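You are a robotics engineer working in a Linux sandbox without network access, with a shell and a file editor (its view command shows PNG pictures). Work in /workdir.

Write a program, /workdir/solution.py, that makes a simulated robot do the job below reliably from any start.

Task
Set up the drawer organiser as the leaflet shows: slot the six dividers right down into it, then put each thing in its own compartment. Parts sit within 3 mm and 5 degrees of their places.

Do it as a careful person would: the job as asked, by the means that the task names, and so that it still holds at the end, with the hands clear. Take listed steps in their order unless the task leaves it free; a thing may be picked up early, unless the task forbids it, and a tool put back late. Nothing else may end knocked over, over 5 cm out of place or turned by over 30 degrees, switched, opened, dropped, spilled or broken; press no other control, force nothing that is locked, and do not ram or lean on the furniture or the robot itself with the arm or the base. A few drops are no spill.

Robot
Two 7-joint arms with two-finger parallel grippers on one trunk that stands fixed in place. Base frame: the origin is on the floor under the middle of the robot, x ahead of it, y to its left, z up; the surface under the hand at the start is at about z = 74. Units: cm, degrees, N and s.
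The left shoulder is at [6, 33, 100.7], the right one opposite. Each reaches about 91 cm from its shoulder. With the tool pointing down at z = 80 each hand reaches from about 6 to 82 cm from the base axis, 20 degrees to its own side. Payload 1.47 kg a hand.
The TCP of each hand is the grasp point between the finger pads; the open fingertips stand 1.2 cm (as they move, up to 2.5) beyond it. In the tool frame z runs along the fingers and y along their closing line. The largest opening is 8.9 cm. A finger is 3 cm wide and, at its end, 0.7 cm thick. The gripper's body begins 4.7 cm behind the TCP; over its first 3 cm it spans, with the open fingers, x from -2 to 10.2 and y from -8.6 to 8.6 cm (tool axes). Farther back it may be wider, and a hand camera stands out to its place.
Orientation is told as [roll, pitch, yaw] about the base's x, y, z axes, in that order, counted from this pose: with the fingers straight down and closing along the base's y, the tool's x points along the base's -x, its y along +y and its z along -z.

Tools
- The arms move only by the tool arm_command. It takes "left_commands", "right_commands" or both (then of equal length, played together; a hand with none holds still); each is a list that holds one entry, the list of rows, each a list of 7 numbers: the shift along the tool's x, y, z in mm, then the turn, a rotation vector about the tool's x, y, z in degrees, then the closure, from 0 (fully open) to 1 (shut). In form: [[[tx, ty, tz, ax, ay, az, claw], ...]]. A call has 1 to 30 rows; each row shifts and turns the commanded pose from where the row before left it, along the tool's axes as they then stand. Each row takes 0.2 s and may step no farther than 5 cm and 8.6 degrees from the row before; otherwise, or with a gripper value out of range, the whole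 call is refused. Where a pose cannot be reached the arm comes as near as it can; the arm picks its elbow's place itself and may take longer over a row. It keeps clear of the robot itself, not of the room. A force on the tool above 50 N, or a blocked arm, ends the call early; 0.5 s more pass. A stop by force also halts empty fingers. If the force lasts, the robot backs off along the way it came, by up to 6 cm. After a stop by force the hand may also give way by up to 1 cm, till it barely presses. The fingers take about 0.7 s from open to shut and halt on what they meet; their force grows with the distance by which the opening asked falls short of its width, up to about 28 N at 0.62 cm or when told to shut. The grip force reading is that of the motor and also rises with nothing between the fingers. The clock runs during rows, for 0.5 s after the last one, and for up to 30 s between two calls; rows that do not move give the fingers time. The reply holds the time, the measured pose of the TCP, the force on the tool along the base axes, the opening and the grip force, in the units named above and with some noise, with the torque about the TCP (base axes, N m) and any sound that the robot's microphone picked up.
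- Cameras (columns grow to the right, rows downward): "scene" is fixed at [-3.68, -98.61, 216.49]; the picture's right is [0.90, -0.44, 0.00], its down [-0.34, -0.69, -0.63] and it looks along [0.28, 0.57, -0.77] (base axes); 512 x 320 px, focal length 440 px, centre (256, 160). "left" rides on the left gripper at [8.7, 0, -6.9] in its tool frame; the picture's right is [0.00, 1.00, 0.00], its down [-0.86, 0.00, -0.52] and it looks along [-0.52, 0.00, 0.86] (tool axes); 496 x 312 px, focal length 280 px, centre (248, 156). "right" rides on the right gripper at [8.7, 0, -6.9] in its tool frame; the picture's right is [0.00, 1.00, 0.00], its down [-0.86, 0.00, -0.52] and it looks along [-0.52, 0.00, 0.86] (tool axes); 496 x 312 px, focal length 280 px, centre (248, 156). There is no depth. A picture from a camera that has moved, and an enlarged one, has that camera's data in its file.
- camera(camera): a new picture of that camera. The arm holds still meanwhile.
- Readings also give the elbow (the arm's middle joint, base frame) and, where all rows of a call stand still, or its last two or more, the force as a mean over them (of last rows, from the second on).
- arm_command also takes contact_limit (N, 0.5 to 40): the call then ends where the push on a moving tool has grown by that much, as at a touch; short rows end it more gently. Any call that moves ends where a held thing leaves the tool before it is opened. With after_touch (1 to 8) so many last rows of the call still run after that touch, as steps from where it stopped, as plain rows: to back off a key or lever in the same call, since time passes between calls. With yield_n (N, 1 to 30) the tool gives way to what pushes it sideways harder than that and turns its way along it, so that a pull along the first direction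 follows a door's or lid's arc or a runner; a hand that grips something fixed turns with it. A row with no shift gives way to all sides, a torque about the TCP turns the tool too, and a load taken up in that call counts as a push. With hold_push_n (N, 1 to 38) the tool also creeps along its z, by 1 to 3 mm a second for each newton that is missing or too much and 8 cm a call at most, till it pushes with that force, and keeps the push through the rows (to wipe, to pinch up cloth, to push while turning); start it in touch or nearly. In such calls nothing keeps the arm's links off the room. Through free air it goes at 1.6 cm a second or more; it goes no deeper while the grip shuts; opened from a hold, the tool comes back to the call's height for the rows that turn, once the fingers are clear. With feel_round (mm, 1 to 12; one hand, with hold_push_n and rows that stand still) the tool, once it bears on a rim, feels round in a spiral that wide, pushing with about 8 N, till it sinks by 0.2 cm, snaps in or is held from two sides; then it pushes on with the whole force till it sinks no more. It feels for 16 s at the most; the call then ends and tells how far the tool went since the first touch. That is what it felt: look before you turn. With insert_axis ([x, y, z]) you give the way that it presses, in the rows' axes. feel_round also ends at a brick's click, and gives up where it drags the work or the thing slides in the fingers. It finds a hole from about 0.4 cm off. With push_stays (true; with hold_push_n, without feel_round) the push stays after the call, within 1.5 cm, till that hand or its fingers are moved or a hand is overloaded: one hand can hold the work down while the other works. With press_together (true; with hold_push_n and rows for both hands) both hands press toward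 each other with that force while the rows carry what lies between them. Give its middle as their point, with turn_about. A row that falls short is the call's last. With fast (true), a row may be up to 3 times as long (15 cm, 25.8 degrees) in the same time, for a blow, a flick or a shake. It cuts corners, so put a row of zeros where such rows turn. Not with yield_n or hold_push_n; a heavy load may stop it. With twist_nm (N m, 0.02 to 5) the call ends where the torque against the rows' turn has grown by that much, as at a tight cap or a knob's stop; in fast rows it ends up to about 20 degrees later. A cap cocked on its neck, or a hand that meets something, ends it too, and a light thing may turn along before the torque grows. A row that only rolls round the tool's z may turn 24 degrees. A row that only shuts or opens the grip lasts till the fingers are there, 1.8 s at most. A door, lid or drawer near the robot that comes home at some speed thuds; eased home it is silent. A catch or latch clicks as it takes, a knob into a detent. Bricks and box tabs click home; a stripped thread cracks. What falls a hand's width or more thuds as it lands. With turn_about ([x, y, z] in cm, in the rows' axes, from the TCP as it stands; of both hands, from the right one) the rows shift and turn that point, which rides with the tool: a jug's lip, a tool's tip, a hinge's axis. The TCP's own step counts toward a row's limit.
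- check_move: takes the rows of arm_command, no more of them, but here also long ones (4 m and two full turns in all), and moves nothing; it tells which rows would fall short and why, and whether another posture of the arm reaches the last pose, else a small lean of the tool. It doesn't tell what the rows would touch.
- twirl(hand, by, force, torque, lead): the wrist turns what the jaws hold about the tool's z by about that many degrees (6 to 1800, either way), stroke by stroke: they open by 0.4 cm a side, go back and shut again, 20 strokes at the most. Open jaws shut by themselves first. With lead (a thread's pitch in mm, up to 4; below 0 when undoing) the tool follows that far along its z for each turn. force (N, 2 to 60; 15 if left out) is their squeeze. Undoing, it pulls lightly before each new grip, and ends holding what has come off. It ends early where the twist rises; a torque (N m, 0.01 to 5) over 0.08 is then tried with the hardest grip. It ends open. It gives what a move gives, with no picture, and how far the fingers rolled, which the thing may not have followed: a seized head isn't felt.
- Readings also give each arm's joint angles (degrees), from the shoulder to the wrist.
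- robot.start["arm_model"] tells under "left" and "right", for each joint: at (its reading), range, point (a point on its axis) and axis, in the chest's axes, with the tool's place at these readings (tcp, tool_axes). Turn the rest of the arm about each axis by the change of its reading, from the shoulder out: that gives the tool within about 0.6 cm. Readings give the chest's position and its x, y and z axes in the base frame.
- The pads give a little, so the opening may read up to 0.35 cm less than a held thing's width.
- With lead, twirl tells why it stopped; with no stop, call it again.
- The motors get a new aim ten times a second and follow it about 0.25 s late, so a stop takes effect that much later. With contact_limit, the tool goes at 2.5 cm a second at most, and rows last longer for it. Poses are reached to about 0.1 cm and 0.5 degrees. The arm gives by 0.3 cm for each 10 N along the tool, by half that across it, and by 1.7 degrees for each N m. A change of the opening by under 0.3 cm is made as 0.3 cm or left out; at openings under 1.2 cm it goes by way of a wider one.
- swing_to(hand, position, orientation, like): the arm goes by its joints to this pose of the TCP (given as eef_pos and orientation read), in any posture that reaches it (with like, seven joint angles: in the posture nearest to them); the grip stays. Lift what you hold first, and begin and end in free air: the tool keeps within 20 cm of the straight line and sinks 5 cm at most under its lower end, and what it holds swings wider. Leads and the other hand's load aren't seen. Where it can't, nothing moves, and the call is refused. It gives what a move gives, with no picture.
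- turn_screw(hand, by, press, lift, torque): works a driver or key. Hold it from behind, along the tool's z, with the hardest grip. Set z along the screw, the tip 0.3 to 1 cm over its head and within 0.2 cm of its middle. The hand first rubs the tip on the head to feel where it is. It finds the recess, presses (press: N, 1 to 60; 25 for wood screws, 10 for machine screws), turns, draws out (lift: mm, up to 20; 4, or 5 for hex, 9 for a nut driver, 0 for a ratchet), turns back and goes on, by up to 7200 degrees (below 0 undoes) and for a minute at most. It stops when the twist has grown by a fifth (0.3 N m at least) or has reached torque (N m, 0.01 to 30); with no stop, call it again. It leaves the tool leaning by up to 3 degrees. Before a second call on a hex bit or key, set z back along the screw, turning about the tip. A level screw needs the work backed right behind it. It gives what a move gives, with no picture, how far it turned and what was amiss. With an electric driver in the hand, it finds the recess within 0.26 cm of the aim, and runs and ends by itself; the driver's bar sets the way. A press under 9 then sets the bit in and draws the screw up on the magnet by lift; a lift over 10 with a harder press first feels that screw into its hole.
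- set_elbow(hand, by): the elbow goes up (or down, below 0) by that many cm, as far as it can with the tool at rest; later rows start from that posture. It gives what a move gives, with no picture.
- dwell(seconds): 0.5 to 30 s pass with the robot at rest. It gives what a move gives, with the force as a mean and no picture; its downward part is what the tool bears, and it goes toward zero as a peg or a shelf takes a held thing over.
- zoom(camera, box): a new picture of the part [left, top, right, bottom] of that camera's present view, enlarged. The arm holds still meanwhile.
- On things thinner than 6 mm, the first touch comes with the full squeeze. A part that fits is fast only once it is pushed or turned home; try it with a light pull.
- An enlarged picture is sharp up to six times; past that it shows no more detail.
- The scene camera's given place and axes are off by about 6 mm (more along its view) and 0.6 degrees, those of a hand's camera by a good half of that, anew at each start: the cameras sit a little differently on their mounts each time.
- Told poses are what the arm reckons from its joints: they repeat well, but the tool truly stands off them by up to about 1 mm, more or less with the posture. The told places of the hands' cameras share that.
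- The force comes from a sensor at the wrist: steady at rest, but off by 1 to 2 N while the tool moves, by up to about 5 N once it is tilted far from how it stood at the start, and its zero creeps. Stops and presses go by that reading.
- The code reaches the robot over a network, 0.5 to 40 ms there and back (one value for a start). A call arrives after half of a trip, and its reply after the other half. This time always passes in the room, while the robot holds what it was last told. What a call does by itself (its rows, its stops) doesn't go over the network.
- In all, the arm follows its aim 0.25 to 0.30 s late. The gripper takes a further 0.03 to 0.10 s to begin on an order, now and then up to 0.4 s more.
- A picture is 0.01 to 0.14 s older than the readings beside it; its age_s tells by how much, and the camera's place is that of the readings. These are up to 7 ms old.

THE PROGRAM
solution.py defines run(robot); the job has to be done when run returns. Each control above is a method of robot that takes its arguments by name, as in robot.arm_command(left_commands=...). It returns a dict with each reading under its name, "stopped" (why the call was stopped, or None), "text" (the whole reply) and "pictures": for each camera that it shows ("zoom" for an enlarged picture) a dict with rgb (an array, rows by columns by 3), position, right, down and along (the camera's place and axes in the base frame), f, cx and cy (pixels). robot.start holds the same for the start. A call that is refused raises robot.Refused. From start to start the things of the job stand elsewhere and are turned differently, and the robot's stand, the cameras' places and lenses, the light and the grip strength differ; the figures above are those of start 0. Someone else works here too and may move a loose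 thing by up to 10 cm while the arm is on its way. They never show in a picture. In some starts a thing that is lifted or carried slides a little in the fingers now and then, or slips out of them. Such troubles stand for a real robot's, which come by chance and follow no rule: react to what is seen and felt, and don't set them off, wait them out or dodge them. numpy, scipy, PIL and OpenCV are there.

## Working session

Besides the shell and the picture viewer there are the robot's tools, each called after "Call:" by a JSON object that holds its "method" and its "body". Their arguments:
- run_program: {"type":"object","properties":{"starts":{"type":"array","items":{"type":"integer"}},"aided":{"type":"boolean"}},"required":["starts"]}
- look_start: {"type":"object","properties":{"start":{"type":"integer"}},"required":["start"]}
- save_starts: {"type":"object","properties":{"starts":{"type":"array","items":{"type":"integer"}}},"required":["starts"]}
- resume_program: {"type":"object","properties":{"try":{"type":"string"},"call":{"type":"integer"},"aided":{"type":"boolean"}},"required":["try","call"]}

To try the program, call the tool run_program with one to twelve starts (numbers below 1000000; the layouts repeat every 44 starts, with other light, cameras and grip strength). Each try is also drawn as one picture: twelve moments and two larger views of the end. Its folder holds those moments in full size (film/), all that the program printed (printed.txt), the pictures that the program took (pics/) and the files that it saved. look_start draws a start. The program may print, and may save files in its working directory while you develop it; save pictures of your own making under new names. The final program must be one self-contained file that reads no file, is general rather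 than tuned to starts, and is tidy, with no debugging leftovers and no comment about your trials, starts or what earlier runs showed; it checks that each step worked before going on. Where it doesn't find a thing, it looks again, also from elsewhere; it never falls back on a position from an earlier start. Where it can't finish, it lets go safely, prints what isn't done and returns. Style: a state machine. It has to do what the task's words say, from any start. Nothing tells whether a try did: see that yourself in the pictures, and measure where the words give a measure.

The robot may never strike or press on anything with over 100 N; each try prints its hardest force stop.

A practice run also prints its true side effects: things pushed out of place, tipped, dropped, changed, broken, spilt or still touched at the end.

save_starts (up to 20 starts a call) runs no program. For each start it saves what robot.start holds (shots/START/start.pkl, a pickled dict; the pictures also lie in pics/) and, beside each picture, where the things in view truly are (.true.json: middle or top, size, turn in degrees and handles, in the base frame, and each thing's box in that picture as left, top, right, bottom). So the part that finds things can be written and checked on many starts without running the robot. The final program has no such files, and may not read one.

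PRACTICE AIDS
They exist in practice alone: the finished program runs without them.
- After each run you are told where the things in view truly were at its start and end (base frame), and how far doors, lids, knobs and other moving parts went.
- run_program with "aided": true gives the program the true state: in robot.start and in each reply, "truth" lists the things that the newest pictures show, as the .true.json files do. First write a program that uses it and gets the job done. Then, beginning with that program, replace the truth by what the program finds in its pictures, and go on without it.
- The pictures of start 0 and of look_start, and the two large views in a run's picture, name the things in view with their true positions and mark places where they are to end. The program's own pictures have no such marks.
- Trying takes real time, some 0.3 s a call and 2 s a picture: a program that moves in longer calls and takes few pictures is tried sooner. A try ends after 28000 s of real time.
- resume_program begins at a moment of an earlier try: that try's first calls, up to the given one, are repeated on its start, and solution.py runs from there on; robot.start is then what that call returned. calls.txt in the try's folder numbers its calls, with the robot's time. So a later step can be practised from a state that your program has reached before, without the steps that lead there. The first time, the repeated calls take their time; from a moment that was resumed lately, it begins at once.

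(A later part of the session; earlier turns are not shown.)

```bash
cd /workdir; cat src/g_plan.py; cat src/f_arm.py
```

```text
# ---------------------------------------------------------------- planning a grip

def lattice(xs, ys, zs, pitch):
    """Points on the underside and the flanks of a box in the tool's frame."""
    axes = [np.linspace(a, b, int(abs(b - a) / step) + 2) for (a, b), step in zip((xs, ys, zs), (pitch, pitch, 2 * pitch))]
    points = np.array(list(itertools.product(*axes)))
    return points[np.isin(points[:, 0], xs) | np.isin(points[:, 1], ys) | (points[:, 2] == zs[0])]


FINGER_POINTS = np.vstack([lattice((-1.5, 1.5), (0, 0.7), (0, -3.7), 0.38), lattice((-0.75, 0.75), (0.7, 1.25), (-0.85, -3.7), 0.38),
                           lattice((-1.2, 1.2), (0, 1.8), (-3.7, -6), 0.7)])
BODY_POINTS = np.vstack([lattice((-2, 2), (-8.6, 8.6), (-4.7, -5), 1.5), lattice((2, 11.5), (-2.5, 2.5), (-4.7, -11), 1.5), ring(5, 5, -10, 5)])
BODY = [block(4.4, 15, -14, -4.2), block(9.5, 5, -12, -4.7).moved(pose((6.5, 0, 0))), turned((10, -40), (10, -10))]
GROUND = [block(400, 400, -20, 0)]

PITCHES = (0, 6, -6, 12, -12, 18, -18, 24, -24)
BAYS = (pose((10.5, -6.15, FLOOR), 90), pose((9.0, -6.25, FLOOR)))
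MEETING = np.array([45, 0, TABLE + 11])


def hand_bodies(tool, opening):
    return [(BODY, tool), *[(FINGER, tool @ frame) for frame in finger_frames(opening)]]


def clearance(tool, openings, bodies, most=1.0):
    """The least distance between the hand, at any of the openings, and the bodies."""
    points = put(tool, np.vstack([BODY_POINTS, *[put(frame, FINGER_POINTS) for opening in openings for frame in finger_frames(opening)]]))
    points = points[points[:, 2] < TABLE + 11]
    for solids, frame in bodies:
        local = put(inv(frame), points)
        for solid in solids:
            near = local[((local > solid.points.min(0) - most) & (local < solid.points.max(0) + most)).all(1)]
            if solid.normal is None and len(near):
                most = min(most, solid.distance(near).min())
    return most


@dataclass
class Hold:
    """A way to have a part in the fingers: the tool's pose in the part's frame, and the width between the pads."""
    tool: np.ndarray
    width: float
    cost: float

    @classmethod
    def at(cls, aim, width, past=0.0, cost=0.0):
        """The hold whose fingertips go so far past a pose's origin, down its z."""
        return cls(aim @ FINGERS_DOWN @ pose((0, 0, past - tip_of(width))), width, cost)

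    def spins(self, kind):
        """The holds that are like this one, since the part looks the same when turned."""
        return [replace(self, tool=pose(yaw=spin) @ self.tool) for spin in np.arange(0, 360, kind.period or 15)]


def top_holds(kind, pitches, depth, grips):
    """Grips on a part's top, the best first. The short divider is taken beside its middle notch."""
    at = (1.9 * (kind is SHORT), 0, kind.size[2] - depth)
    holds = [Hold.at(pose(at, turn, pitch), width, cost=0.03 * abs(pitch) + 0.25 * (width - min(grips.values())) + kind.depth - depth)
             for pitch in pitches for turn, width in grips.items()]
    return sorted(holds, key=lambda hold: hold.cost)


def side_holds(kind):
    """Grips that leave the top free: a thing by its foot, a divider edge to edge or by an end."""
    length, width, height = kind.size
    if kind in DIVIDERS:
        turns = list(itertools.product(np.arange(0, kind.period, 180), (90, -90)))
        return ([Hold.at(pose(kind.middle, turn, pitch), width, 2.2 - length / 2) for turn, pitch in turns] +
                [Hold.at(pose((x, 0, height / 2), turn, 0, roll), height, past, 0.1 * abs(x) + 1.4 - 2 * past)
                 for turn, roll in turns for x in (0, 2.5, -2.5) for past in (0.7, 0.08)])
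    return [Hold.at(pose((0, 0, z), turn, side * pitch), across, past, 0.01 * abs(pitch - 90) + 0.1 * across - 0.3 * (z + past))
            for across, turn in {length: 90, width: 0}.items() if across < 7 for z in (1.4, 0.5)
            for past in ((0.5, -0.8) if kind.period else (0.5,)) for pitch in (90, 65, 115, 150, 180) for side in (1, -1)]


def grasps(arm, kind, frame, hold):
    """The hold's spins, with their tool coordinates, that the arm can reach and rise from. None leans on the leaflet."""
    for spun in hold.spins(kind):
        tool = frame @ spun.tool
        if tool[2, 2] < -0.7 and tool[0, 2] > -0.45:
            middle = arm.middle_yaw(tool[:3, 3]) - 10 * arm.side
            q = coordinates(tool, middle)
            if abs(q[3] - middle) < 150 and arm.reaches(q) and arm.reaches(at_least(q, SAFE + 3)):
                yield spun, q


def squared(tool, planned):
    """The planned tool pose as seen from the real one, once the pads have centred the part and turned it flat on them."""
    error = inv(tool) @ planned
    return twist(np.r_[error[:3, 3], Rotation.from_matrix(error[:3, :3]).as_rotvec(degrees=True)] * (1, 0, 1, 0, 1, 0))


def bring(kind, held, goal, q):
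    """The tool coordinates that stand a part upright on its goal, from its pose with the tool at q."""
    level = twist(np.r_[0, 0, 0, np.degrees(np.cross(held[:3, 2], UP))])
    turn = wrap(yaw_of(goal) - yaw_of(level @ held), kind.period) if kind.period else 0
    return coordinates(pose(put(goal, kind.middle), turn) @ level @ pose(-put(held, kind.middle)) @ tool_pose(q), q[3])


def release_height(q, width, bodies, needed=0.2):
    """How far above q the fingers have the room to let go."""
    height = 0.1
    while height < 2.8:
        room = clearance(tool_pose(raised(q, height)), (width, width + 0.6), bodies, 0.25)
        if room >= needed:
            return height
        height += max(0.1, needed - room)
    return np.inf


@dataclass
class Plan:
    """What one hand does: it takes the part, and either sets it down or hands it over."""
    cost: float
    arm: Arm
    hold: Hold
    opening: float
    pick: np.ndarray
    offer: np.ndarray = None    # the other hand's pose, where the part is taken from that
    goal: np.ndarray = None     # in the organiser
    place: np.ndarray = None
    then: 'Plan' = None


def cheapest(plans):
    return min(filter(None, plans), key=lambda plan: plan.cost, default=None)


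class Planner:
    """Finds hands and grips that take a part to its goal, past the other bodies."""

    def __init__(self, arms, part, box, bodies):
        self.both, self.part, self.kind, self.box = arms, part, part.kind, box
        self.arms = arms[:1] if part.kind in DIVIDERS else arms
        self.depths = (self.kind.depth, 1.0 if part.kind in DIVIDERS else 0.7)
        self.bodies = [*bodies, (GROUND, pose(UP * np.clip(part.kind.heights(part.frame).min(), TABLE, TABLE + RACK)))]
        taken = any(norm((inv(box) @ frame - BAYS[1])[:2, 3]) < 4 for solids, frame in bodies)
        self.bays = () if taken or self.kind in (*DIVIDERS, PUNCH) else BAYS

    def plan(self):
        frame, goal = self.part.frame, self.part.goal
        return self.direct(frame, goal, PITCHES[:5]) or self.relay(PITCHES) or self.direct(frame, goal, PITCHES[5:]) or self.rescue()

    def pickings(self, arm, frame, hold):
        wide = min(hold.width + 1.8, OPEN)
        for spun, q in grasps(arm, self.kind, frame, hold):
            free, opening = max((share * clearance(tool_pose(q), (hold.width, opening), self.bodies), opening)
                                for share, opening in ((1, wide), (0.6, wide - 1)))
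            if free > 0.06:
                failures = sum(norm((q - missed) / (1, 1, 1, 25, 25, 25)) < 0.8 for missed in self.part.misses)
                strain = 0.001 * abs(q[3] - arm.middle_yaw(q)) + 0.02 * norm(q[4:])
                yield Plan(hold.cost + 2 * (1 - free) ** 2 + strain + 3 * failures, arm, spun, opening, q)

    def completed(self, starts, hold, goal):
        """The best of the plans, all for one arm, with a way added to set the part down on a goal."""
        arm = starts[0].arm
        falls = [(release_height(q, hold.width, self.bodies), q) for _, q in grasps(arm, self.kind, self.box @ goal, hold)]
        return cheapest(replace(plan, goal=goal, place=q, cost=plan.cost + fall + 0.001 * (abs(q[3] - arm.middle_yaw(q)) + abs(q[3] - plan.pick[3])))
                        for plan in starts for fall, q in falls if fall < np.inf)

    def direct(self, frame, goal, pitches):
        """One hand all the way: with a full grip if there is room for it, else with one on the very top."""
        for depth in self.depths:
            best = None
            for hold, arm in itertools.product(top_holds(self.kind, pitches, depth, self.kind.grips), self.arms):
                if (best is None or hold.cost < best.cost) and any(grasps(arm, self.kind, self.box @ goal, hold)):
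                    starts = list(self.pickings(arm, frame, hold))
                    best = cheapest([best, starts and self.completed(starts, hold, goal)])
            if best:
                return best
        return None

    def relay(self, pitches):
        """What no hand can take all the way changes hands in the double compartment."""
        legs = [(self.direct(self.part.frame, bay, pitches), self.direct(self.box @ bay, self.part.goal, pitches)) for bay in self.bays]
        return cheapest(replace(first, cost=first.cost + second.cost) for first, second in legs if first and second)

    def meeting(self, given, hold):
        """The other hand's plan to take the part with a hold, the two hands standing in a V over the table; or None."""
        taker = next(arm for arm in self.both if arm is not given.arm)
        first, second = given.hold.tool[:3, 2], hold.tool[:3, 2]
        if not -0.65 < first @ second < 0.3:
            return None
        up, across = -(first + second) / norm(first + second), taker.side * (first - second) / norm(first - second)
        frame = pose_of([np.cross(across, up), across, up], (0, 0, 0))
        tools = [frame @ given.hold.tool, frame @ hold.tool]
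        lowest = min(self.kind.heights(frame).min(), *[put(tool, BODY_POINTS)[:, 2].min() for tool in tools])
        shift = pose(MEETING - np.r_[(tools[0] + tools[1])[:2, 3] / 2, lowest])
        offer, pick = (coordinates(shift @ tool, 170 * arm.side) for tool, arm in zip(tools, (given.arm, taker)))
        if max(abs(abs(offer[3]) - 170), abs(abs(pick[3]) - 170)) > 120:
            return None
        opening = min(hold.width + 1.6, OPEN)
        for mover, widths, still in ((hold, (hold.width, opening), given.hold), (given.hold, (given.hold.width + 1,), hold)):
            if any(clearance(mover.tool @ pose(-back * UP), widths, hand_bodies(still.tool, still.width)) < 0.35 for back in (0, 2, 4)):
                return None
        return Plan(hold.cost, taker, hold, opening, pick, offer)

    def handed_on(self, given, spare):
        """The plan that follows when a hand has the part: the other takes it by its top, or (so many times) by a side."""
        tops = [hold for depth in self.depths for hold in top_holds(self.kind, PITCHES, depth, self.kind.grips)]
        for goal, hold in itertools.product((self.part.goal, *self.bays), tops):
            taking = next(filter(None, (self.meeting(given, spun) for spun in hold.spins(self.kind))), None)
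            if taking and taking.arm in self.arms and (plan := self.completed([taking], hold, goal)):
                return plan
        for hold in side_holds(self.kind) * (spare > 0):
            for taking in filter(None, (self.meeting(given, spun) for spun in hold.spins(self.kind))):
                if then := self.handed_on(taking, spare - 1):
                    return replace(taking, then=then)
        return None

    def rescue(self):
        """A part that lies over is picked up anyhow and set upright from hand to hand."""
        starts = [plan for arm in self.arms for hold in side_holds(self.kind) for plan in self.pickings(arm, self.part.frame, hold)]
        for spare, start in itertools.product((0, 1), sorted(starts, key=lambda plan: plan.cost)[:25]):
            if then := self.handed_on(start, spare):
                return replace(start, then=then)
        return None


# ---------------------------------------------------------------- the arms

SAFE, HIGH = TABLE + 12.0, TABLE + 21.0
REACH = 63.3


class Trouble(Exception):
    """A step did not go as planned."""


def tool_pose(q):
    """The pose of tool coordinates: x, y, z, yaw (not wrapped), pitch and roll."""
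    return pose(q[:3], *q[3:]) @ FINGERS_DOWN


def coordinates(tool, near_yaw):
    roll, pitch, yaw = Rotation.from_matrix((tool @ FINGERS_DOWN)[:3, :3]).as_euler('xyz', degrees=True)
    return np.r_[tool[:3, 3], near_yaw + wrap(yaw - near_yaw), pitch, roll]


def raised(q, by):
    return q + [0, 0, by, 0, 0, 0]


def at_least(q, z):
    return raised(q, max(0.0, z - q[2]))


def backed(q, by):
    """So much higher, by a way on which the pads stay in their planes."""
    across = tool_pose(q)[:3, 1]
    way = UP - across[2] * across
    return q + np.r_[by * way / way[2], 0, 0, 0]


def withdrawn(q, by):
    """So far back along the fingers."""
    return q - np.r_[by * tool_pose(q)[:3, 2], 0, 0, 0]


def camera_stand(eye, yaw, slant):
    """The tool coordinates that put the camera at a point, looking along a heading and slanted from plumb."""
    q = np.r_[eye, yaw, CAMERA_TILT - slant, 0]
    q[:3] -= tool_pose(q)[:3, :3] @ CAMERA_MOUNT[:3, 3]
    return q


class Link:
    """The robot's controls, with the newest readings."""

    def __init__(self, robot):
        self.robot, self.readings = robot, dict(robot.start)

    def call(self, control, **arguments):
        try:
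            reply = getattr(self.robot, control)(**arguments)
        except self.robot.Refused as refusal:
            raise Trouble(f'{control} was refused: {refusal}')
        self.readings.update(reply)
        return reply


class Arm:
    """One arm with its gripper and camera. Its bias is what it reckons too much against the other."""

    def __init__(self, link, name):
        self.link, self.name, self.side = link, name, 1 if name == 'left' else -1
        self.shoulder = np.add(link.readings['chest position'], link.readings['arm_model'][name]['point'][0])
        self.bias, self.mount_error, self.claw = np.zeros(3), np.zeros(6), 0.0
        self.rest = np.array([32, 46 * self.side, 104, 90 * self.side, 0, 0], float)

    def read(self, what):
        return np.array(self.link.readings[f'{self.name}_{what}'], float)

    def tool(self):
        return pose(self.read('eef_pos') - self.bias, *self.read('orientation')[::-1]) @ FINGERS_DOWN

    def where(self):
        return coordinates(self.tool(), self.middle_yaw(self.read('eef_pos')) + self.side * self.read('joint angles')[6])

    def is_at(self, q, shift=0.5, turn=2.0):
        error = q - self.where()
        return norm(error[:3]) <= shift and norm(error[3:]) <= turn

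    def opening(self):
        return float(self.read('width'))

    def holds(self):
        """Whether something keeps the fingers from the opening that was asked."""
        return self.opening() > (1 - self.claw) * OPEN + 0.2

    def middle_yaw(self, point):
        """The tool's yaw at a point with the last joint in the middle of its range."""
        return np.degrees(np.arctan2(point[1] - self.shoulder[1], point[0] - self.shoulder[0])) + 180 * self.side

    def reaches(self, q):
        """Whether the wrist, which circles the tool's axis, comes within the arm's length of the shoulder."""
        along_tool = put(inv(tool_pose(q)), self.shoulder) + [0, 0, 24.7]
        return np.hypot(along_tool[2], norm(along_tool[:2]) - 7.6) < REACH

    def within_reach(self, q):
        """The pose, drawn back toward the shoulder as far as need be."""
        q = q.copy()
        for _ in range(60):
            if not self.reaches(q):
                q[:3] += (self.shoulder - q[:3]) / norm(self.shoulder - q[:3])
        return q

    def move(self, *stops, step=3.5, limit=None):
        """Go straight from stop to stop, easing in and out. Gives the reason if the move ended early."""
        path = [self.where()]
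        for stop in stops:
            start, way = path[-1], stop - path[-1]
            span = max(norm(way[:3]) / step, norm(way[3:]) / min(7.5, 5 * step))
            if span > 1e-3:
                count = int(np.ceil(span)) + 2 * (span > 1)
                shares = np.cumsum([min(k + 1, count - k, 3) for k in range(count)])
                path += [start + way * share / shares[-1] for share in shares]
        path += [path[-1]] * 2
        steps = [inv(tool_pose(a)) @ tool_pose(b) for a, b in zip(path, path[1:])]
        rows = [[*(10 * s[:3, 3]), *Rotation.from_matrix(s[:3, :3]).as_rotvec(degrees=True), self.claw] for s in steps]
        options = {} if limit is None else {'contact_limit': limit}
        for first in range(0, len(rows), 30):
            chunk = np.round(rows[first:first + 30], 5).tolist()
            stopped = self.link.call('arm_command', **{f'{self.name}_commands': [chunk]}, **options)['stopped']
            if stopped:
                note(self.name, 'STOPPED', stopped, self.where(), 'F', self.read('contact_force'), 'M', self.read('moment'), 'w', self.opening())  #dbg
                return stopped
        return None

    def go(self, *stops, **options):
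        stopped = self.move(*stops, **options)
        if stopped:
            raise Trouble(f'the {self.name} hand was stopped: {stopped}')

    def rise(self, by, step=0.5):
        self.go(raised(self.where(), by), step=step)

    def travel(self, target, height=SAFE, step=3.5):
        """Go up to a safe height, across and on to the target."""
        self.go(at_least(self.where(), height), at_least(target, height), target, step=step)
        note(self.name, 'at', self.where(), 'err', self.where() - target, self.read('joint angles').astype(int), 'elbow', self.read('elbow').astype(int))  #dbg
        if not self.is_at(target):
            self.go(target, step=step)
        if not self.is_at(target):
            raise Trouble(f'the {self.name} hand did not get to its place')

    def settle(self, target, shift=0.06, turn=0.5, tries=4):
        """Nudge the hand till its readings are the target's: the joints stick on small steps."""
        for _ in range(tries):
            error = target - self.where()
            if norm(error[:2]) <= shift and abs(error[2]) <= 0.1 and abs(error[3]) <= turn and norm(error[4:]) <= 2 * turn:
                break
            self.go(target)
        note('   settled', _, target - self.where())  #dbg

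    def press(self, push, idle, steps, step):
        """Go down in small steps till the force is so much above the idle one. Tells whether it got there."""
        for _ in range(steps):
            self.move(raised(self.where(), -step), step=step, limit=8)
            note('   press', self.where(), 'F', self.read('contact_force') - idle)  #dbg
            if (self.read('contact_force') - idle)[2] > push:
                return True
        return False

    def grip(self, opening):
        self.claw = float(np.clip(1 - opening / OPEN, 0, 1))
        self.link.call('arm_command', **{f'{self.name}_commands': [[[0, 0, 0, 0, 0, 0, self.claw]] * 3]})

    def open(self):
        if self.claw > 0:
            self.grip(OPEN)

    def let_go(self, opening):
        self.grip(opening)
        self.go(raised(self.where(), 2.0), at_least(raised(self.where(), 2.0), SAFE), step=2.0)

    def swing(self, q):
        """Go by the joints, to the posture with the elbow over the line of the arm. Where there is none, stay."""
        middle = self.middle_yaw(q)
        with suppress(Trouble):
            self.link.call('swing_to', hand=self.name, position=(q[:3] + self.bias).tolist(), orientation=[q[5], q[4], wrap(q[3])],
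                           like=[180 - self.side * middle, 0, 0, 110, 0, 70, self.side * (q[3] - middle)])
        note(self.name, 'swung', self.where() - q, self.read('joint angles').astype(int))  #dbg

    def fly(self, target):
        """Take the empty hand to a pose. On long straight moves the elbow would wander aside, so those are swings."""
        aside = abs(self.read('joint angles')[2])
        if aside > 45 or norm((target - self.where())[:2]) > 20:
            if self.where()[2] < HIGH - 1:
                self.go(at_least(self.where(), SAFE), self.within_reach(at_least(self.where(), HIGH)))
            if aside > 70:
                self.swing(self.where())
            self.swing(self.within_reach(at_least(target, HIGH)))
        if not self.is_at(target, 0.2, 1):
            self.travel(target)

    def park(self):
        if not self.is_at(self.rest, 2, 5):
            self.fly(self.rest)

    def look(self, around=None):
        """A picture; with points, an enlarged one that just holds them."""
        if around is None:
            picture = self.link.call('camera', camera=self.name)['pictures'][self.name]
        else:
            whole = self.link.robot.start['pictures'][self.name]
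            size = np.array(whole['rgb'].shape[1::-1])
            local = put(inv(self.tool() @ twist(self.mount_error) @ CAMERA_MOUNT), around)
            pixels = (local[:, :2] / local[:, 2:] * whole['f'] + size / 2).clip(0, size)
            half = size / 2 * np.clip((np.ptp(pixels, axis=0) / size).max() * 1.1, 1 / 3, 1)
            middle = ((pixels.min(0) + pixels.max(0)) / 2).clip(half, size - half)
            box = np.r_[middle - half, middle + half].tolist()
            picture = self.link.call('zoom', camera=self.name, box=box)['pictures']['zoom']
        return View(picture, self.read('eef_pos') - self.bias, self.opening(), self.mount_error)

    def stand(self, eye, yaw, slant):
        """Bring the camera to a point, or as near as the arm gets."""
        q = self.within_reach(camera_stand(eye, yaw, slant))
        if not self.is_at(q, 1, 3):
            self.fly(q)

    def look_from(self, eye, yaw, slant, around=None):
        self.stand(eye, yaw, slant)
        return self.look(around)

    def look_round(self, point):
        """Pictures of a place from five sides, each as slanted as the arm's reach allows."""
        views = []
        for yaw in self.middle_yaw(point) - 10 * self.side + np.arange(-140, 141, 70):
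            stands = [(point + 28 * (np.cos(np.radians(slant)) * UP - np.sin(np.radians(slant)) * heading(yaw)), yaw, slant + 3)
                      for slant in (38, 26, 14, 2, -10)]
            views.append(self.look_from(*next((stand for stand in stands if self.reaches(camera_stand(*stand))), stands[-1])))
        return views
```

```bash
cd /workdir; cat src/a_head.py src/b_shapes.py src/c_kinds.py src/e_fallen.py
```

```text
"""Set up the drawer organiser as its leaflet shows: six dividers, then fourteen things.

Units are cm, degrees and N. A pose is a 4x4 matrix. Every part is known by its shape; the hand
cameras find it by its colour and outline, and the same outline fit tells how it lies in the fingers
and how it sits in the organiser. A state machine takes the parts in the leaflet's order.
"""
import copy
import itertools
from contextlib import suppress
from dataclasses import dataclass, field, replace
from enum import Enum, auto

import cv2
import numpy as np
from scipy.ndimage import gaussian_filter1d
from scipy.optimize import least_squares
from scipy.spatial.transform import Rotation


# ---------------------------------------------------------------- poses

def pose_of(turn, at):
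    out = np.eye(4)
    out[:3, :3], out[:3, 3] = turn, at
    return out


def pose(at=(0, 0, 0), yaw=0.0, pitch=0.0, roll=0.0):
    return pose_of(Rotation.from_euler('xyz', [roll, pitch, yaw], degrees=True).as_matrix(), at)


def twist(six):
    """The pose of a shift (first three numbers) and a rotation vector (last three)."""
    return pose_of(Rotation.from_rotvec(six[3:6], degrees=True).as_matrix(), six[:3])


def inv(frame):
    return np.linalg.inv(frame)


def put(frame, points):
    return np.asarray(points, float) @ frame[:3, :3].T + frame[:3, 3]


def yaw_of(frame):
    return float(np.degrees(np.arctan2(frame[1, 0], frame[0, 0])))


def tilt_of(frame):
    return float(np.degrees(np.arccos(np.clip(frame[2, 2], -1, 1))))


def wrap(angle, period=360.0):
    return (angle + period / 2) % period - period / 2


def heading(angle):
    return np.array([np.cos(np.radians(angle)), np.sin(np.radians(angle)), 0.0])


def norm(vector):
    return float(np.linalg.norm(vector))


UP = np.array([0.0, 0.0, 1.0])
FINGERS_DOWN = np.diag([-1.0, 1.0, -1.0, 1.0])


# ---------------------------------------------------------------- shapes

def ring(a, b, z, corner=0.0):
    """A rectangle with half sizes a and b and round corners (a circle where corner = a = b)."""
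    steps = 1 if corner <= 0 else 4 if corner < 0.7 else 13
    turns = np.concatenate([np.linspace(q, q + 1, steps) for q in range(4)]) * np.pi / 2
    signs = np.repeat([[1, 1], [-1, 1], [-1, -1], [1, -1]], steps, axis=0)
    flat = signs * [a - corner, b - corner] + corner * np.column_stack([np.cos(turns), np.sin(turns)])
    return np.column_stack([flat, np.full(len(flat), z)])


class Solid:
    """A convex body, or (with a normal) the edges of a flat face. A hole has the part's colour outside."""

    WAYS = np.vstack([[np.array(way) / norm(way) for way in itertools.product((-1, 0, 1), repeat=3) if any(way)],
                      [heading(22.5 + 45 * k) for k in range(8)]])

    def __init__(self, points, normal=None, hole=False, ways=WAYS):
        self.points, self.normal, self.hole, self.ways = np.asarray(points, float), normal, hole, ways
        self.extent = (self.points @ ways.T).max(0)

    def moved(self, frame):
        normal = None if self.normal is None else frame[:3, :3] @ self.normal
        return Solid(put(frame, self.points), normal, self.hole, self.ways @ frame[:3, :3].T)

    def distance(self, points):
        return (points @ self.ways.T - self.extent).max(-1)

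    def hides(self, points, eye, margin):
        """Which of the points the body, grown by the margin, hides from the eye."""
        if self.normal is not None:
            return np.zeros(len(points), bool)
        room = margin + self.extent - points @ self.ways.T
        rate = (eye - points) @ self.ways.T
        cross = room / np.where(np.abs(rate) < 1e-9, 1e-9, rate)
        enter = np.where(rate <= -1e-9, cross, 0).max(1)
        return np.maximum(enter, 0) < np.where(rate > -1e-9, cross, 1).min(1)


def block(length, width, low, high, corner=0.0, bevel=0.0):
    rings = []
    for angle in np.radians([0, 30, 60, 90] if bevel else [0]):
        inset, rise = bevel * (1 - np.cos(angle)), bevel * (1 - np.sin(angle))
        for z in (low + rise, high - rise):
            rings.append(ring(length / 2 - inset, width / 2 - inset, z, max(corner, bevel) - inset))
    return Solid(np.vstack(rings))


def turned(*profile):
    """A body of revolution from (diameter, height) pairs."""
    return Solid(np.vstack([ring(d / 2, d / 2, z, d / 2) for d, z in profile]))


def face(length, width, z, corner=0.0, hole=False):
    return Solid(ring(length / 2, width / 2, z, corner), UP, hole)


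def disc(diameter, z, hole=False):
    return face(diameter, diameter, z, diameter / 2, hole)


def carton(length, width, height):
    return [face(length, width, height), block(length, width, 0, height)]


def tub(diameter, height, lid):
    return [disc(diameter - 0.1, height), turned((diameter, height - lid), (diameter, height - 0.1)),
            turned((diameter - 0.2, 0.1), (diameter - 0.2, height - lid))]


OPEN = 8.88
ON_EDGE = pose(roll=90)
FINGER = [block(2.8, 3.6, -0.2, 0.0, 0.25).moved(pose((0, 0, -1.93)) @ ON_EDGE),
          block(3.0, 3.8, -0.7, -0.2, 0.3).moved(pose((0, 0, -1.9)) @ ON_EDGE),
          block(1.5, 3.0, -1.25, -0.7, 0.4).moved(pose((0, 0, -2.35)) @ ON_EDGE),
          block(2.4, 4.0, -1.8, 0.0).moved(pose((0, 0, -5.7)) @ ON_EDGE)]


def tip_of(opening):
    """How far the fingertips stand beyond the TCP: the fingers swing on 5.5 cm links."""
    return float(np.sqrt(5.5 ** 2 - (opening / 2 - 0.895) ** 2) - 3.005)


def finger_frames(opening):
    return [pose((0, side * opening / 2, tip_of(opening)), yaw=90 - 90 * side) for side in (1, -1)]



# ---------------------------------------------------------------- the parts

@dataclass(frozen=True)
class Tint:
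    """A colour as log(red / green) and log(blue / green), with the range of its brightness."""
    red: float
    blue: float
    darkest: float = 0.15
    brightest: float = 1.0


@dataclass(eq=False)
class Kind:
    """A part's shape, in a frame at the middle of its foot with x along its length."""
    name: str
    size: tuple
    tint: Tint
    solids: list
    period: float = 180.0      # the turn after which it looks the same; 0 for a round thing
    depth: float = 1.2         # how far below its top the fingertips go
    grips: dict = None         # the width between the pads, by the tool's turn against the part
    mark: Solid = None         # the outline from above by which it is searched

    def __post_init__(self):
        length, width, height = self.size
        self.grips = self.grips or ({0: width, 90: length} if self.period == 180 else {0: width})
        self.mark = self.mark or self.solids[0]
        self.middle, self.corners = UP * height / 2, np.vstack([solid.points for solid in self.solids])

    def heights(self, frame):
        return put(frame, self.corners)[:, 2]


TABLE = 74.0
TRAY = 0.4
FLOOR = 0.5
RACK = 0.6
SHEET, BLADE, NOTCH, CHAMFER = 0.4, 2.8, 0.46, 0.15
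COLUMN_LINES = (-8.0, -3.2, 3.2, 8.0)
ROW_LINES = (-2.6, 2.6)

WOOD, IVORY = Tint(0.2, -0.55), Tint(0.04, -0.19, 0.5)
ORGANISER = Kind('organiser', (30, 20, 3.6), WOOD, [block(30, 20, 0, 3.6, 0.1, 0.1)], mark=face(30, 20, 3.6))
WALLS = [block(*size, 0, 3.6).moved(pose(side * np.array(at))) for side in (-1, 1)
         for size, at in (((30, 0.8), (0, 9.6, 0)), ((0.8, 20), (14.6, 0, 0)))]


def divider(name, length, notches, notches_up, period=180.0):
    cuts = sorted([-length / 2 + CHAMFER, length / 2 - CHAMFER] +
                  [x + side * (NOTCH / 2 + CHAMFER) for x in notches * notches_up for side in (-1, 1)])
    tops = [face(b - a, SHEET, BLADE).moved(pose(((a + b) / 2, 0, 0))) for a, b in zip(cuts[::2], cuts[1::2])]
    slits = [face(NOTCH, BLADE / 2, SHEET / 2, hole=True).moved(pose((x, 0, BLADE * (0.25 + 0.5 * notches_up)), roll=roll))
             for x in notches for roll in (-90, 90)]
    return Kind(name, (length, SHEET, BLADE), IVORY, [block(length, SHEET, 0, BLADE), *tops, *slits], period, 1.8,
                dict.fromkeys(np.arange(0, period, 180), SHEET), face(length, SHEET, BLADE))


LONG = divider('long divider', 28.9, COLUMN_LINES, True)
CROSS = divider('cross divider', 18.9, ROW_LINES, False)
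SHORT = divider('short divider', 12.75, (-5.675, -0.475), False, 360.0)
DIVIDERS = (LONG, CROSS, SHORT)

TAPE = Kind('washi tape roll', (5.2, 5.2, 3.0), Tint(-0.84, -0.13),
            [disc(5.2, 3.0), turned((5.2, 0), (5.2, 3.0)), disc(3.15, 3.0, hole=True)], 0)
PRINTED_BOX = [*carton(5.6, 3.6, 3.4), face(5.02, 3.28, 3.4, hole=True), face(4.72, 2.98, 3.4)]
PINS = Kind('drawing pin box', (5.6, 3.6, 3.4), Tint(1.12, -0.18), PRINTED_BOX)
BANDS = Kind('rubber band tub', (5.2, 5.2, 4.6), Tint(0.02, -0.12, 0.35), tub(5.2, 4.6, 0.9), 0, 1.3)
TIN = Kind('stamp tin', (5.7, 3.7, 2.4), Tint(0.03, -0.22, 0.3), [face(5.6, 3.6, 2.4, 0.45), block(5.7, 3.7, 0, 2.35, 0.5)],
           180, 0.8)
TWINE = Kind('twine spool', (5.0, 5.0, 4.6), Tint(0.24, -0.51, 0.3),
             [disc(4.9, 4.6), turned((5.0, 4.2), (5.0, 4.55)), turned((4.6, 0.4), (4.6, 4.2)), turned((5.0, 0), (5.0, 0.4))], 0, 1.3)
STAMP = Kind('address stamp', (5.2, 3.8, 5.8), Tint(0.26, -0.48),
             [face(5.1, 3.7, 1.9), block(5.2, 3.8, 0.3, 1.9, bevel=0.15), turned((1.6, 1.9), (1.4, 3.4)),
              turned((1.4, 3.4), (2.6, 4.6), (2.6, 5.3), (2.3, 5.65), (1.6, 5.8))], 180, 1.7, dict.fromkeys(range(0, 180, 30), 2.6))
BOTTLE = Kind('correction fluid bottle', (3.2, 3.2, 6.6), Tint(0.01, -0.11, 0.6),
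              [turned((3.2, 0.1), (3.2, 3.6), (2.2, 4.1)), turned((2.0, 4.1), (1.85, 6.6))], 0, 1.8, {0: 1.95}, disc(3.2, 3.4))
BATTERY = Kind('battery carton', (5.6, 3.0, 5.2), Tint(0.5, -0.82), carton(5.6, 3.0, 5.2), 180, 1.7)
PASTE = Kind('paste pot', (3.6, 3.6, 5.2), Tint(0.49, 0.55), tub(3.6, 5.2, 1.1), 0, 1.5)
RUBBER = Kind('block rubber', (5.2, 3.6, 2.0), Tint(0.46, -0.03), [block(5.2, 3.6, 0, 2.0, bevel=0.4)], 180, 1.1,
              mark=face(5.2, 3.6, 1.6, 0.35))
MEMO = Kind('memo cube', (5.1, 5.1, 4.2), Tint(0.07, -0.95), carton(5.1, 5.1, 4.2), 90)
STAPLES = Kind('staple box', (5.6, 3.6, 3.4), Tint(-0.55, 0.41), PRINTED_BOX)
CLIPS = Kind('paper clip tub', (5.2, 5.2, 4.0), Tint(-0.69, -0.66), tub(5.2, 4.0, 0.9), 0)
PUNCH = Kind('hole punch', (9.8, 5.0, 4.4), Tint(0.04, -0.17, 0.0),
             [block(9.75, 4.8, 3.2, 4.4, bevel=0.4), block(9.8, 5.0, 0, 0.9, bevel=0.3), face(9.0, 4.2, 1.05)], 180, 1.3,
             {0: 4.8}, face(9.6, 4.6, 4.15, 0.35))

# The leaflet, step by step: each part with its place and turn in the organiser, whose x points to
# the robot's right and whose y points away from it. Within a step the low things come first, since
# the fingers need the room beside them.
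LEAFLET = [
    (LONG, 0, 2.6, 0), (LONG, 0, -2.6, 0),
    (CROSS, -8, 0, 90), (CROSS, -3.2, 0, 90), (CROSS, 3.2, 0, 90),
    (SHORT, 8, 3.075, 90),
    (TIN, 5.6, 6, 90), (TAPE, -11.2, 6, 0), (PINS, -5.6, 6, 90), (TWINE, 11.2, 6, 0), (BANDS, 0, 6, 0),
    (RUBBER, 11.2, 0, 0), (PASTE, 5.6, 0, 0), (BATTERY, 0, 0, 0), (STAMP, -11.2, 0, 0), (BOTTLE, -5.6, 0, 0),
    (STAPLES, -5.6, -6, 90), (CLIPS, 0, -6, 0), (MEMO, -11.2, -6, 0), (PUNCH, 8.8, -6.08, 0)]
SEARCH_ORDER = [CROSS, LONG, SHORT, MEMO, STAPLES, PINS, CLIPS, PASTE, TAPE, BATTERY, RUBBER, TWINE, STAMP, BOTTLE, BANDS, TIN, PUNCH]
GRID = Kind('grid', ORGANISER.size, IVORY, [kind.mark.moved(pose((u, v, FLOOR), turn)) for kind, u, v, turn in LEAFLET[:6]])


# ---------------------------------------------------------------- finding a part that may lie anyhow

def edge_map(view, tint, others):
    """The edges' direction (as a doubled angle) and the tint's likeness, without the outlines of known bodies."""
    lab, alike = cv2.GaussianBlur(view.lab, (0, 0), 0.7), view.likeness(tint)
    dx, dy = cv2.Sobel(lab, -1, 1, 0) / 8, cv2.Sobel(lab, -1, 0, 1) / 8
    xx, yy, xy = (dx * dx).sum(2), (dy * dy).sum(2), (dx * dy).sum(2)
    scale = (0.3 + 0.7 * cv2.dilate(alike, np.ones((5, 5)))) / (xx + yy + 2.5 ** 2)
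    for body in others:
        points, normals = outline(view, *body, [other for other in others if other is not body])
        for pixel, along in zip(view.project(put(body[1], points)), normals[:, ::-1] * [3, -3]):
            cv2.line(scale, *np.round([pixel - along, pixel + along]).astype(int).tolist(), 0, 4)
    return np.dstack([(xx - yy) * scale, 2 * xy * scale, alike]) * view.free_pixels()[..., None]


class Rater:
    """Rates poses of a part by the thousand. A pose is a turn (a matrix) and the place of the part's middle."""

    POINTS = 40

    def __init__(self, views, kind, others):
        self.views, self.sharp = views, [edge_map(view, kind.tint, others) for view in views]
        self.maps = self.sharp
        self.corners = (kind.corners[::3] - kind.middle).astype(np.float32)
        turns, rims = Rotation.random(250, random_state=0).as_matrix(), []
        for turn in turns:
            before_camera = pose_of(turn, (0, 0, max(28, 2.2 * kind.size[0])))
            points, normals = outline(views[0], kind.solids, views[0].camera @ before_camera @ pose(-kind.middle), [])
            some = np.linspace(0, len(points) - 1, self.POINTS).astype(int)
            rims.append(np.vstack([points[some], points[some] + 0.2 * normals[some] @ turn[:2]]).T - kind.middle[:, None])
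        self.sights, self.rims = turns[:, 2].astype(np.float32), np.array(rims, np.float32)

    def blur(self, pixels):
        self.maps = [cv2.GaussianBlur(image, (0, 0), pixels) for image in self.sharp]

    def promise(self, places, size):
        """How much of the part's colour, and of edges, lies about each place."""
        alike = busy = 0
        for view, image in zip(self.views, self.sharp):
            pixels = view.project(places)
            alike += view.sample(cv2.GaussianBlur(image[..., 2], (0, 0), 5), pixels) + 0.03
            busy += view.sample(cv2.GaussianBlur(np.hypot(image[..., 0], image[..., 1]), (0, 0), 6 * size), pixels)
        return alike.astype(float) * busy

    def rate(self, turns, places):
        """Edges on the outline and colour within it count; so does resting squarely, and upright."""
        turns, edges, colour, n = turns.astype(np.float32), 0, 0, self.POINTS
        for view, image in zip(self.views, self.maps):
            axes, away = view.camera[:3, :3].astype(np.float32), (places - view.eye).astype(np.float32)
            rims = self.rims[((away[:, None] @ turns)[:, 0] @ self.sights.T).argmax(1)]
            local = axes.T @ turns @ rims + (away @ axes)[:, :, None]
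            u, v = (local[:, k] / local[:, 2] * np.float32(view.focal) + np.float32(view.centre[k]) for k in (0, 1))
            u, v, du, dv = u[:, :n], v[:, :n], u[:, n:] - u[:, :n], v[:, n:] - v[:, :n]
            seen = cv2.remap(image, u, v, cv2.INTER_LINEAR)
            edges += ((seen[..., 0] * (du * du - dv * dv) + seen[..., 1] * 2 * du * dv) / (du * du + dv * dv + 1e-6)).mean(1)
            within = [0.6 * w[:, ::2] + 0.4 * w.mean(1, keepdims=True) for w in (u, v)]
            colour += 0.1 + cv2.remap(image, *within, cv2.INTER_NEAREST)[..., 2].mean(1)
        rise = turns[:, 2]
        possible = places[:, 2] + (rise @ self.corners.T).min(1) > TABLE - 0.5
        return np.maximum(edges, 0) * colour * possible * (1 + 0.3 * np.abs(rise).max(1) ** 200) * (1 + 0.12 * rise[:, 2])


def locate(views, kind, near, others, rng, count=400000):
    """The best fit of a part that lies somewhere near a pose. Random poses are rated, and the best breed finer ones."""
    rater = Rater(views, kind, others)
    offsets = rng.uniform((-12, -12, 0.2), (12, 12, 8.5), (30000, 3))
    places = np.r_[near[:2, 3], TABLE] + offsets
    weights = rater.promise(places, kind.size[2]) ** 3 * np.exp(-(offsets[:, :2] ** 2).sum(1) / 100) + 1e-12
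    places, turns = rng.choice(places, count, p=weights / weights.sum()), Rotation.random(count, random_state=rng)
    if kind in DIVIDERS:
        angles = rng.uniform((-130, -6, -20), (130, 6, 20), (count, 3)) + (0, 0, yaw_of(near))
        angles[::2, :2] = np.round(angles[::2, :2] / 90) * 90
        turns = Rotation.from_euler('xyz', angles, degrees=True)
    turns, levers = turns.as_matrix(), np.array([max(kind.size[1:]), kind.size[0], kind.size[0]]) / 2
    for blur, keep, brood in ((5, 4000, 30), (3, 600, 60), (1.6, 150, 100), (0.9, 150, 1)):
        rater.blur(blur)
        order = np.argsort(-np.concatenate([rater.rate(turns[k:k + 4000], places[k:k + 4000]) for k in range(0, len(places), 4000)]))
        cells = np.round(np.column_stack([places, 2 * turns[:, :, 2]])[order])
        parents = order[np.sort(np.unique(cells, axis=0, return_index=True)[1])[:keep]].repeat(brood)
        jitter = rng.normal(0, 0.07 * blur, (len(parents), 6))
        jitter[::2, 3:5] = jitter[::brood] = 0
        places, turns = places[parents] + jitter[:, :3], turns[parents] @ Rotation.from_rotvec(1.3 * jitter[:, 3:] / levers).as_matrix()
    fits, middles = [], []
    for middle in map(pose_of, turns, places):
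        if len(fits) < 12 and all(norm((middle - tried)[:3, 2:] * (2, 1)) > 1.2 for tried in middles):
            middles.append(middle)
            fits.append(fit(views, kind, middle @ pose(-kind.middle), np.r_[[0.25] * 3, np.degrees(0.25 / levers)], others, middle))
    frames = np.array([found.frame @ pose(kind.middle) for found in fits])
    merits = np.sqrt(rater.rate(frames[:, :3, :3], frames[:, :3, 3])) * [found.support for found in fits]
    note('   located', [(round(merits[k], 2), round(fits[k].support, 2), int(tilt_of(frames[k])), frames[k][:3, 3]) for k in np.argsort(-merits)[:3]])  #dbg
    return fits[merits.argmax()]
```

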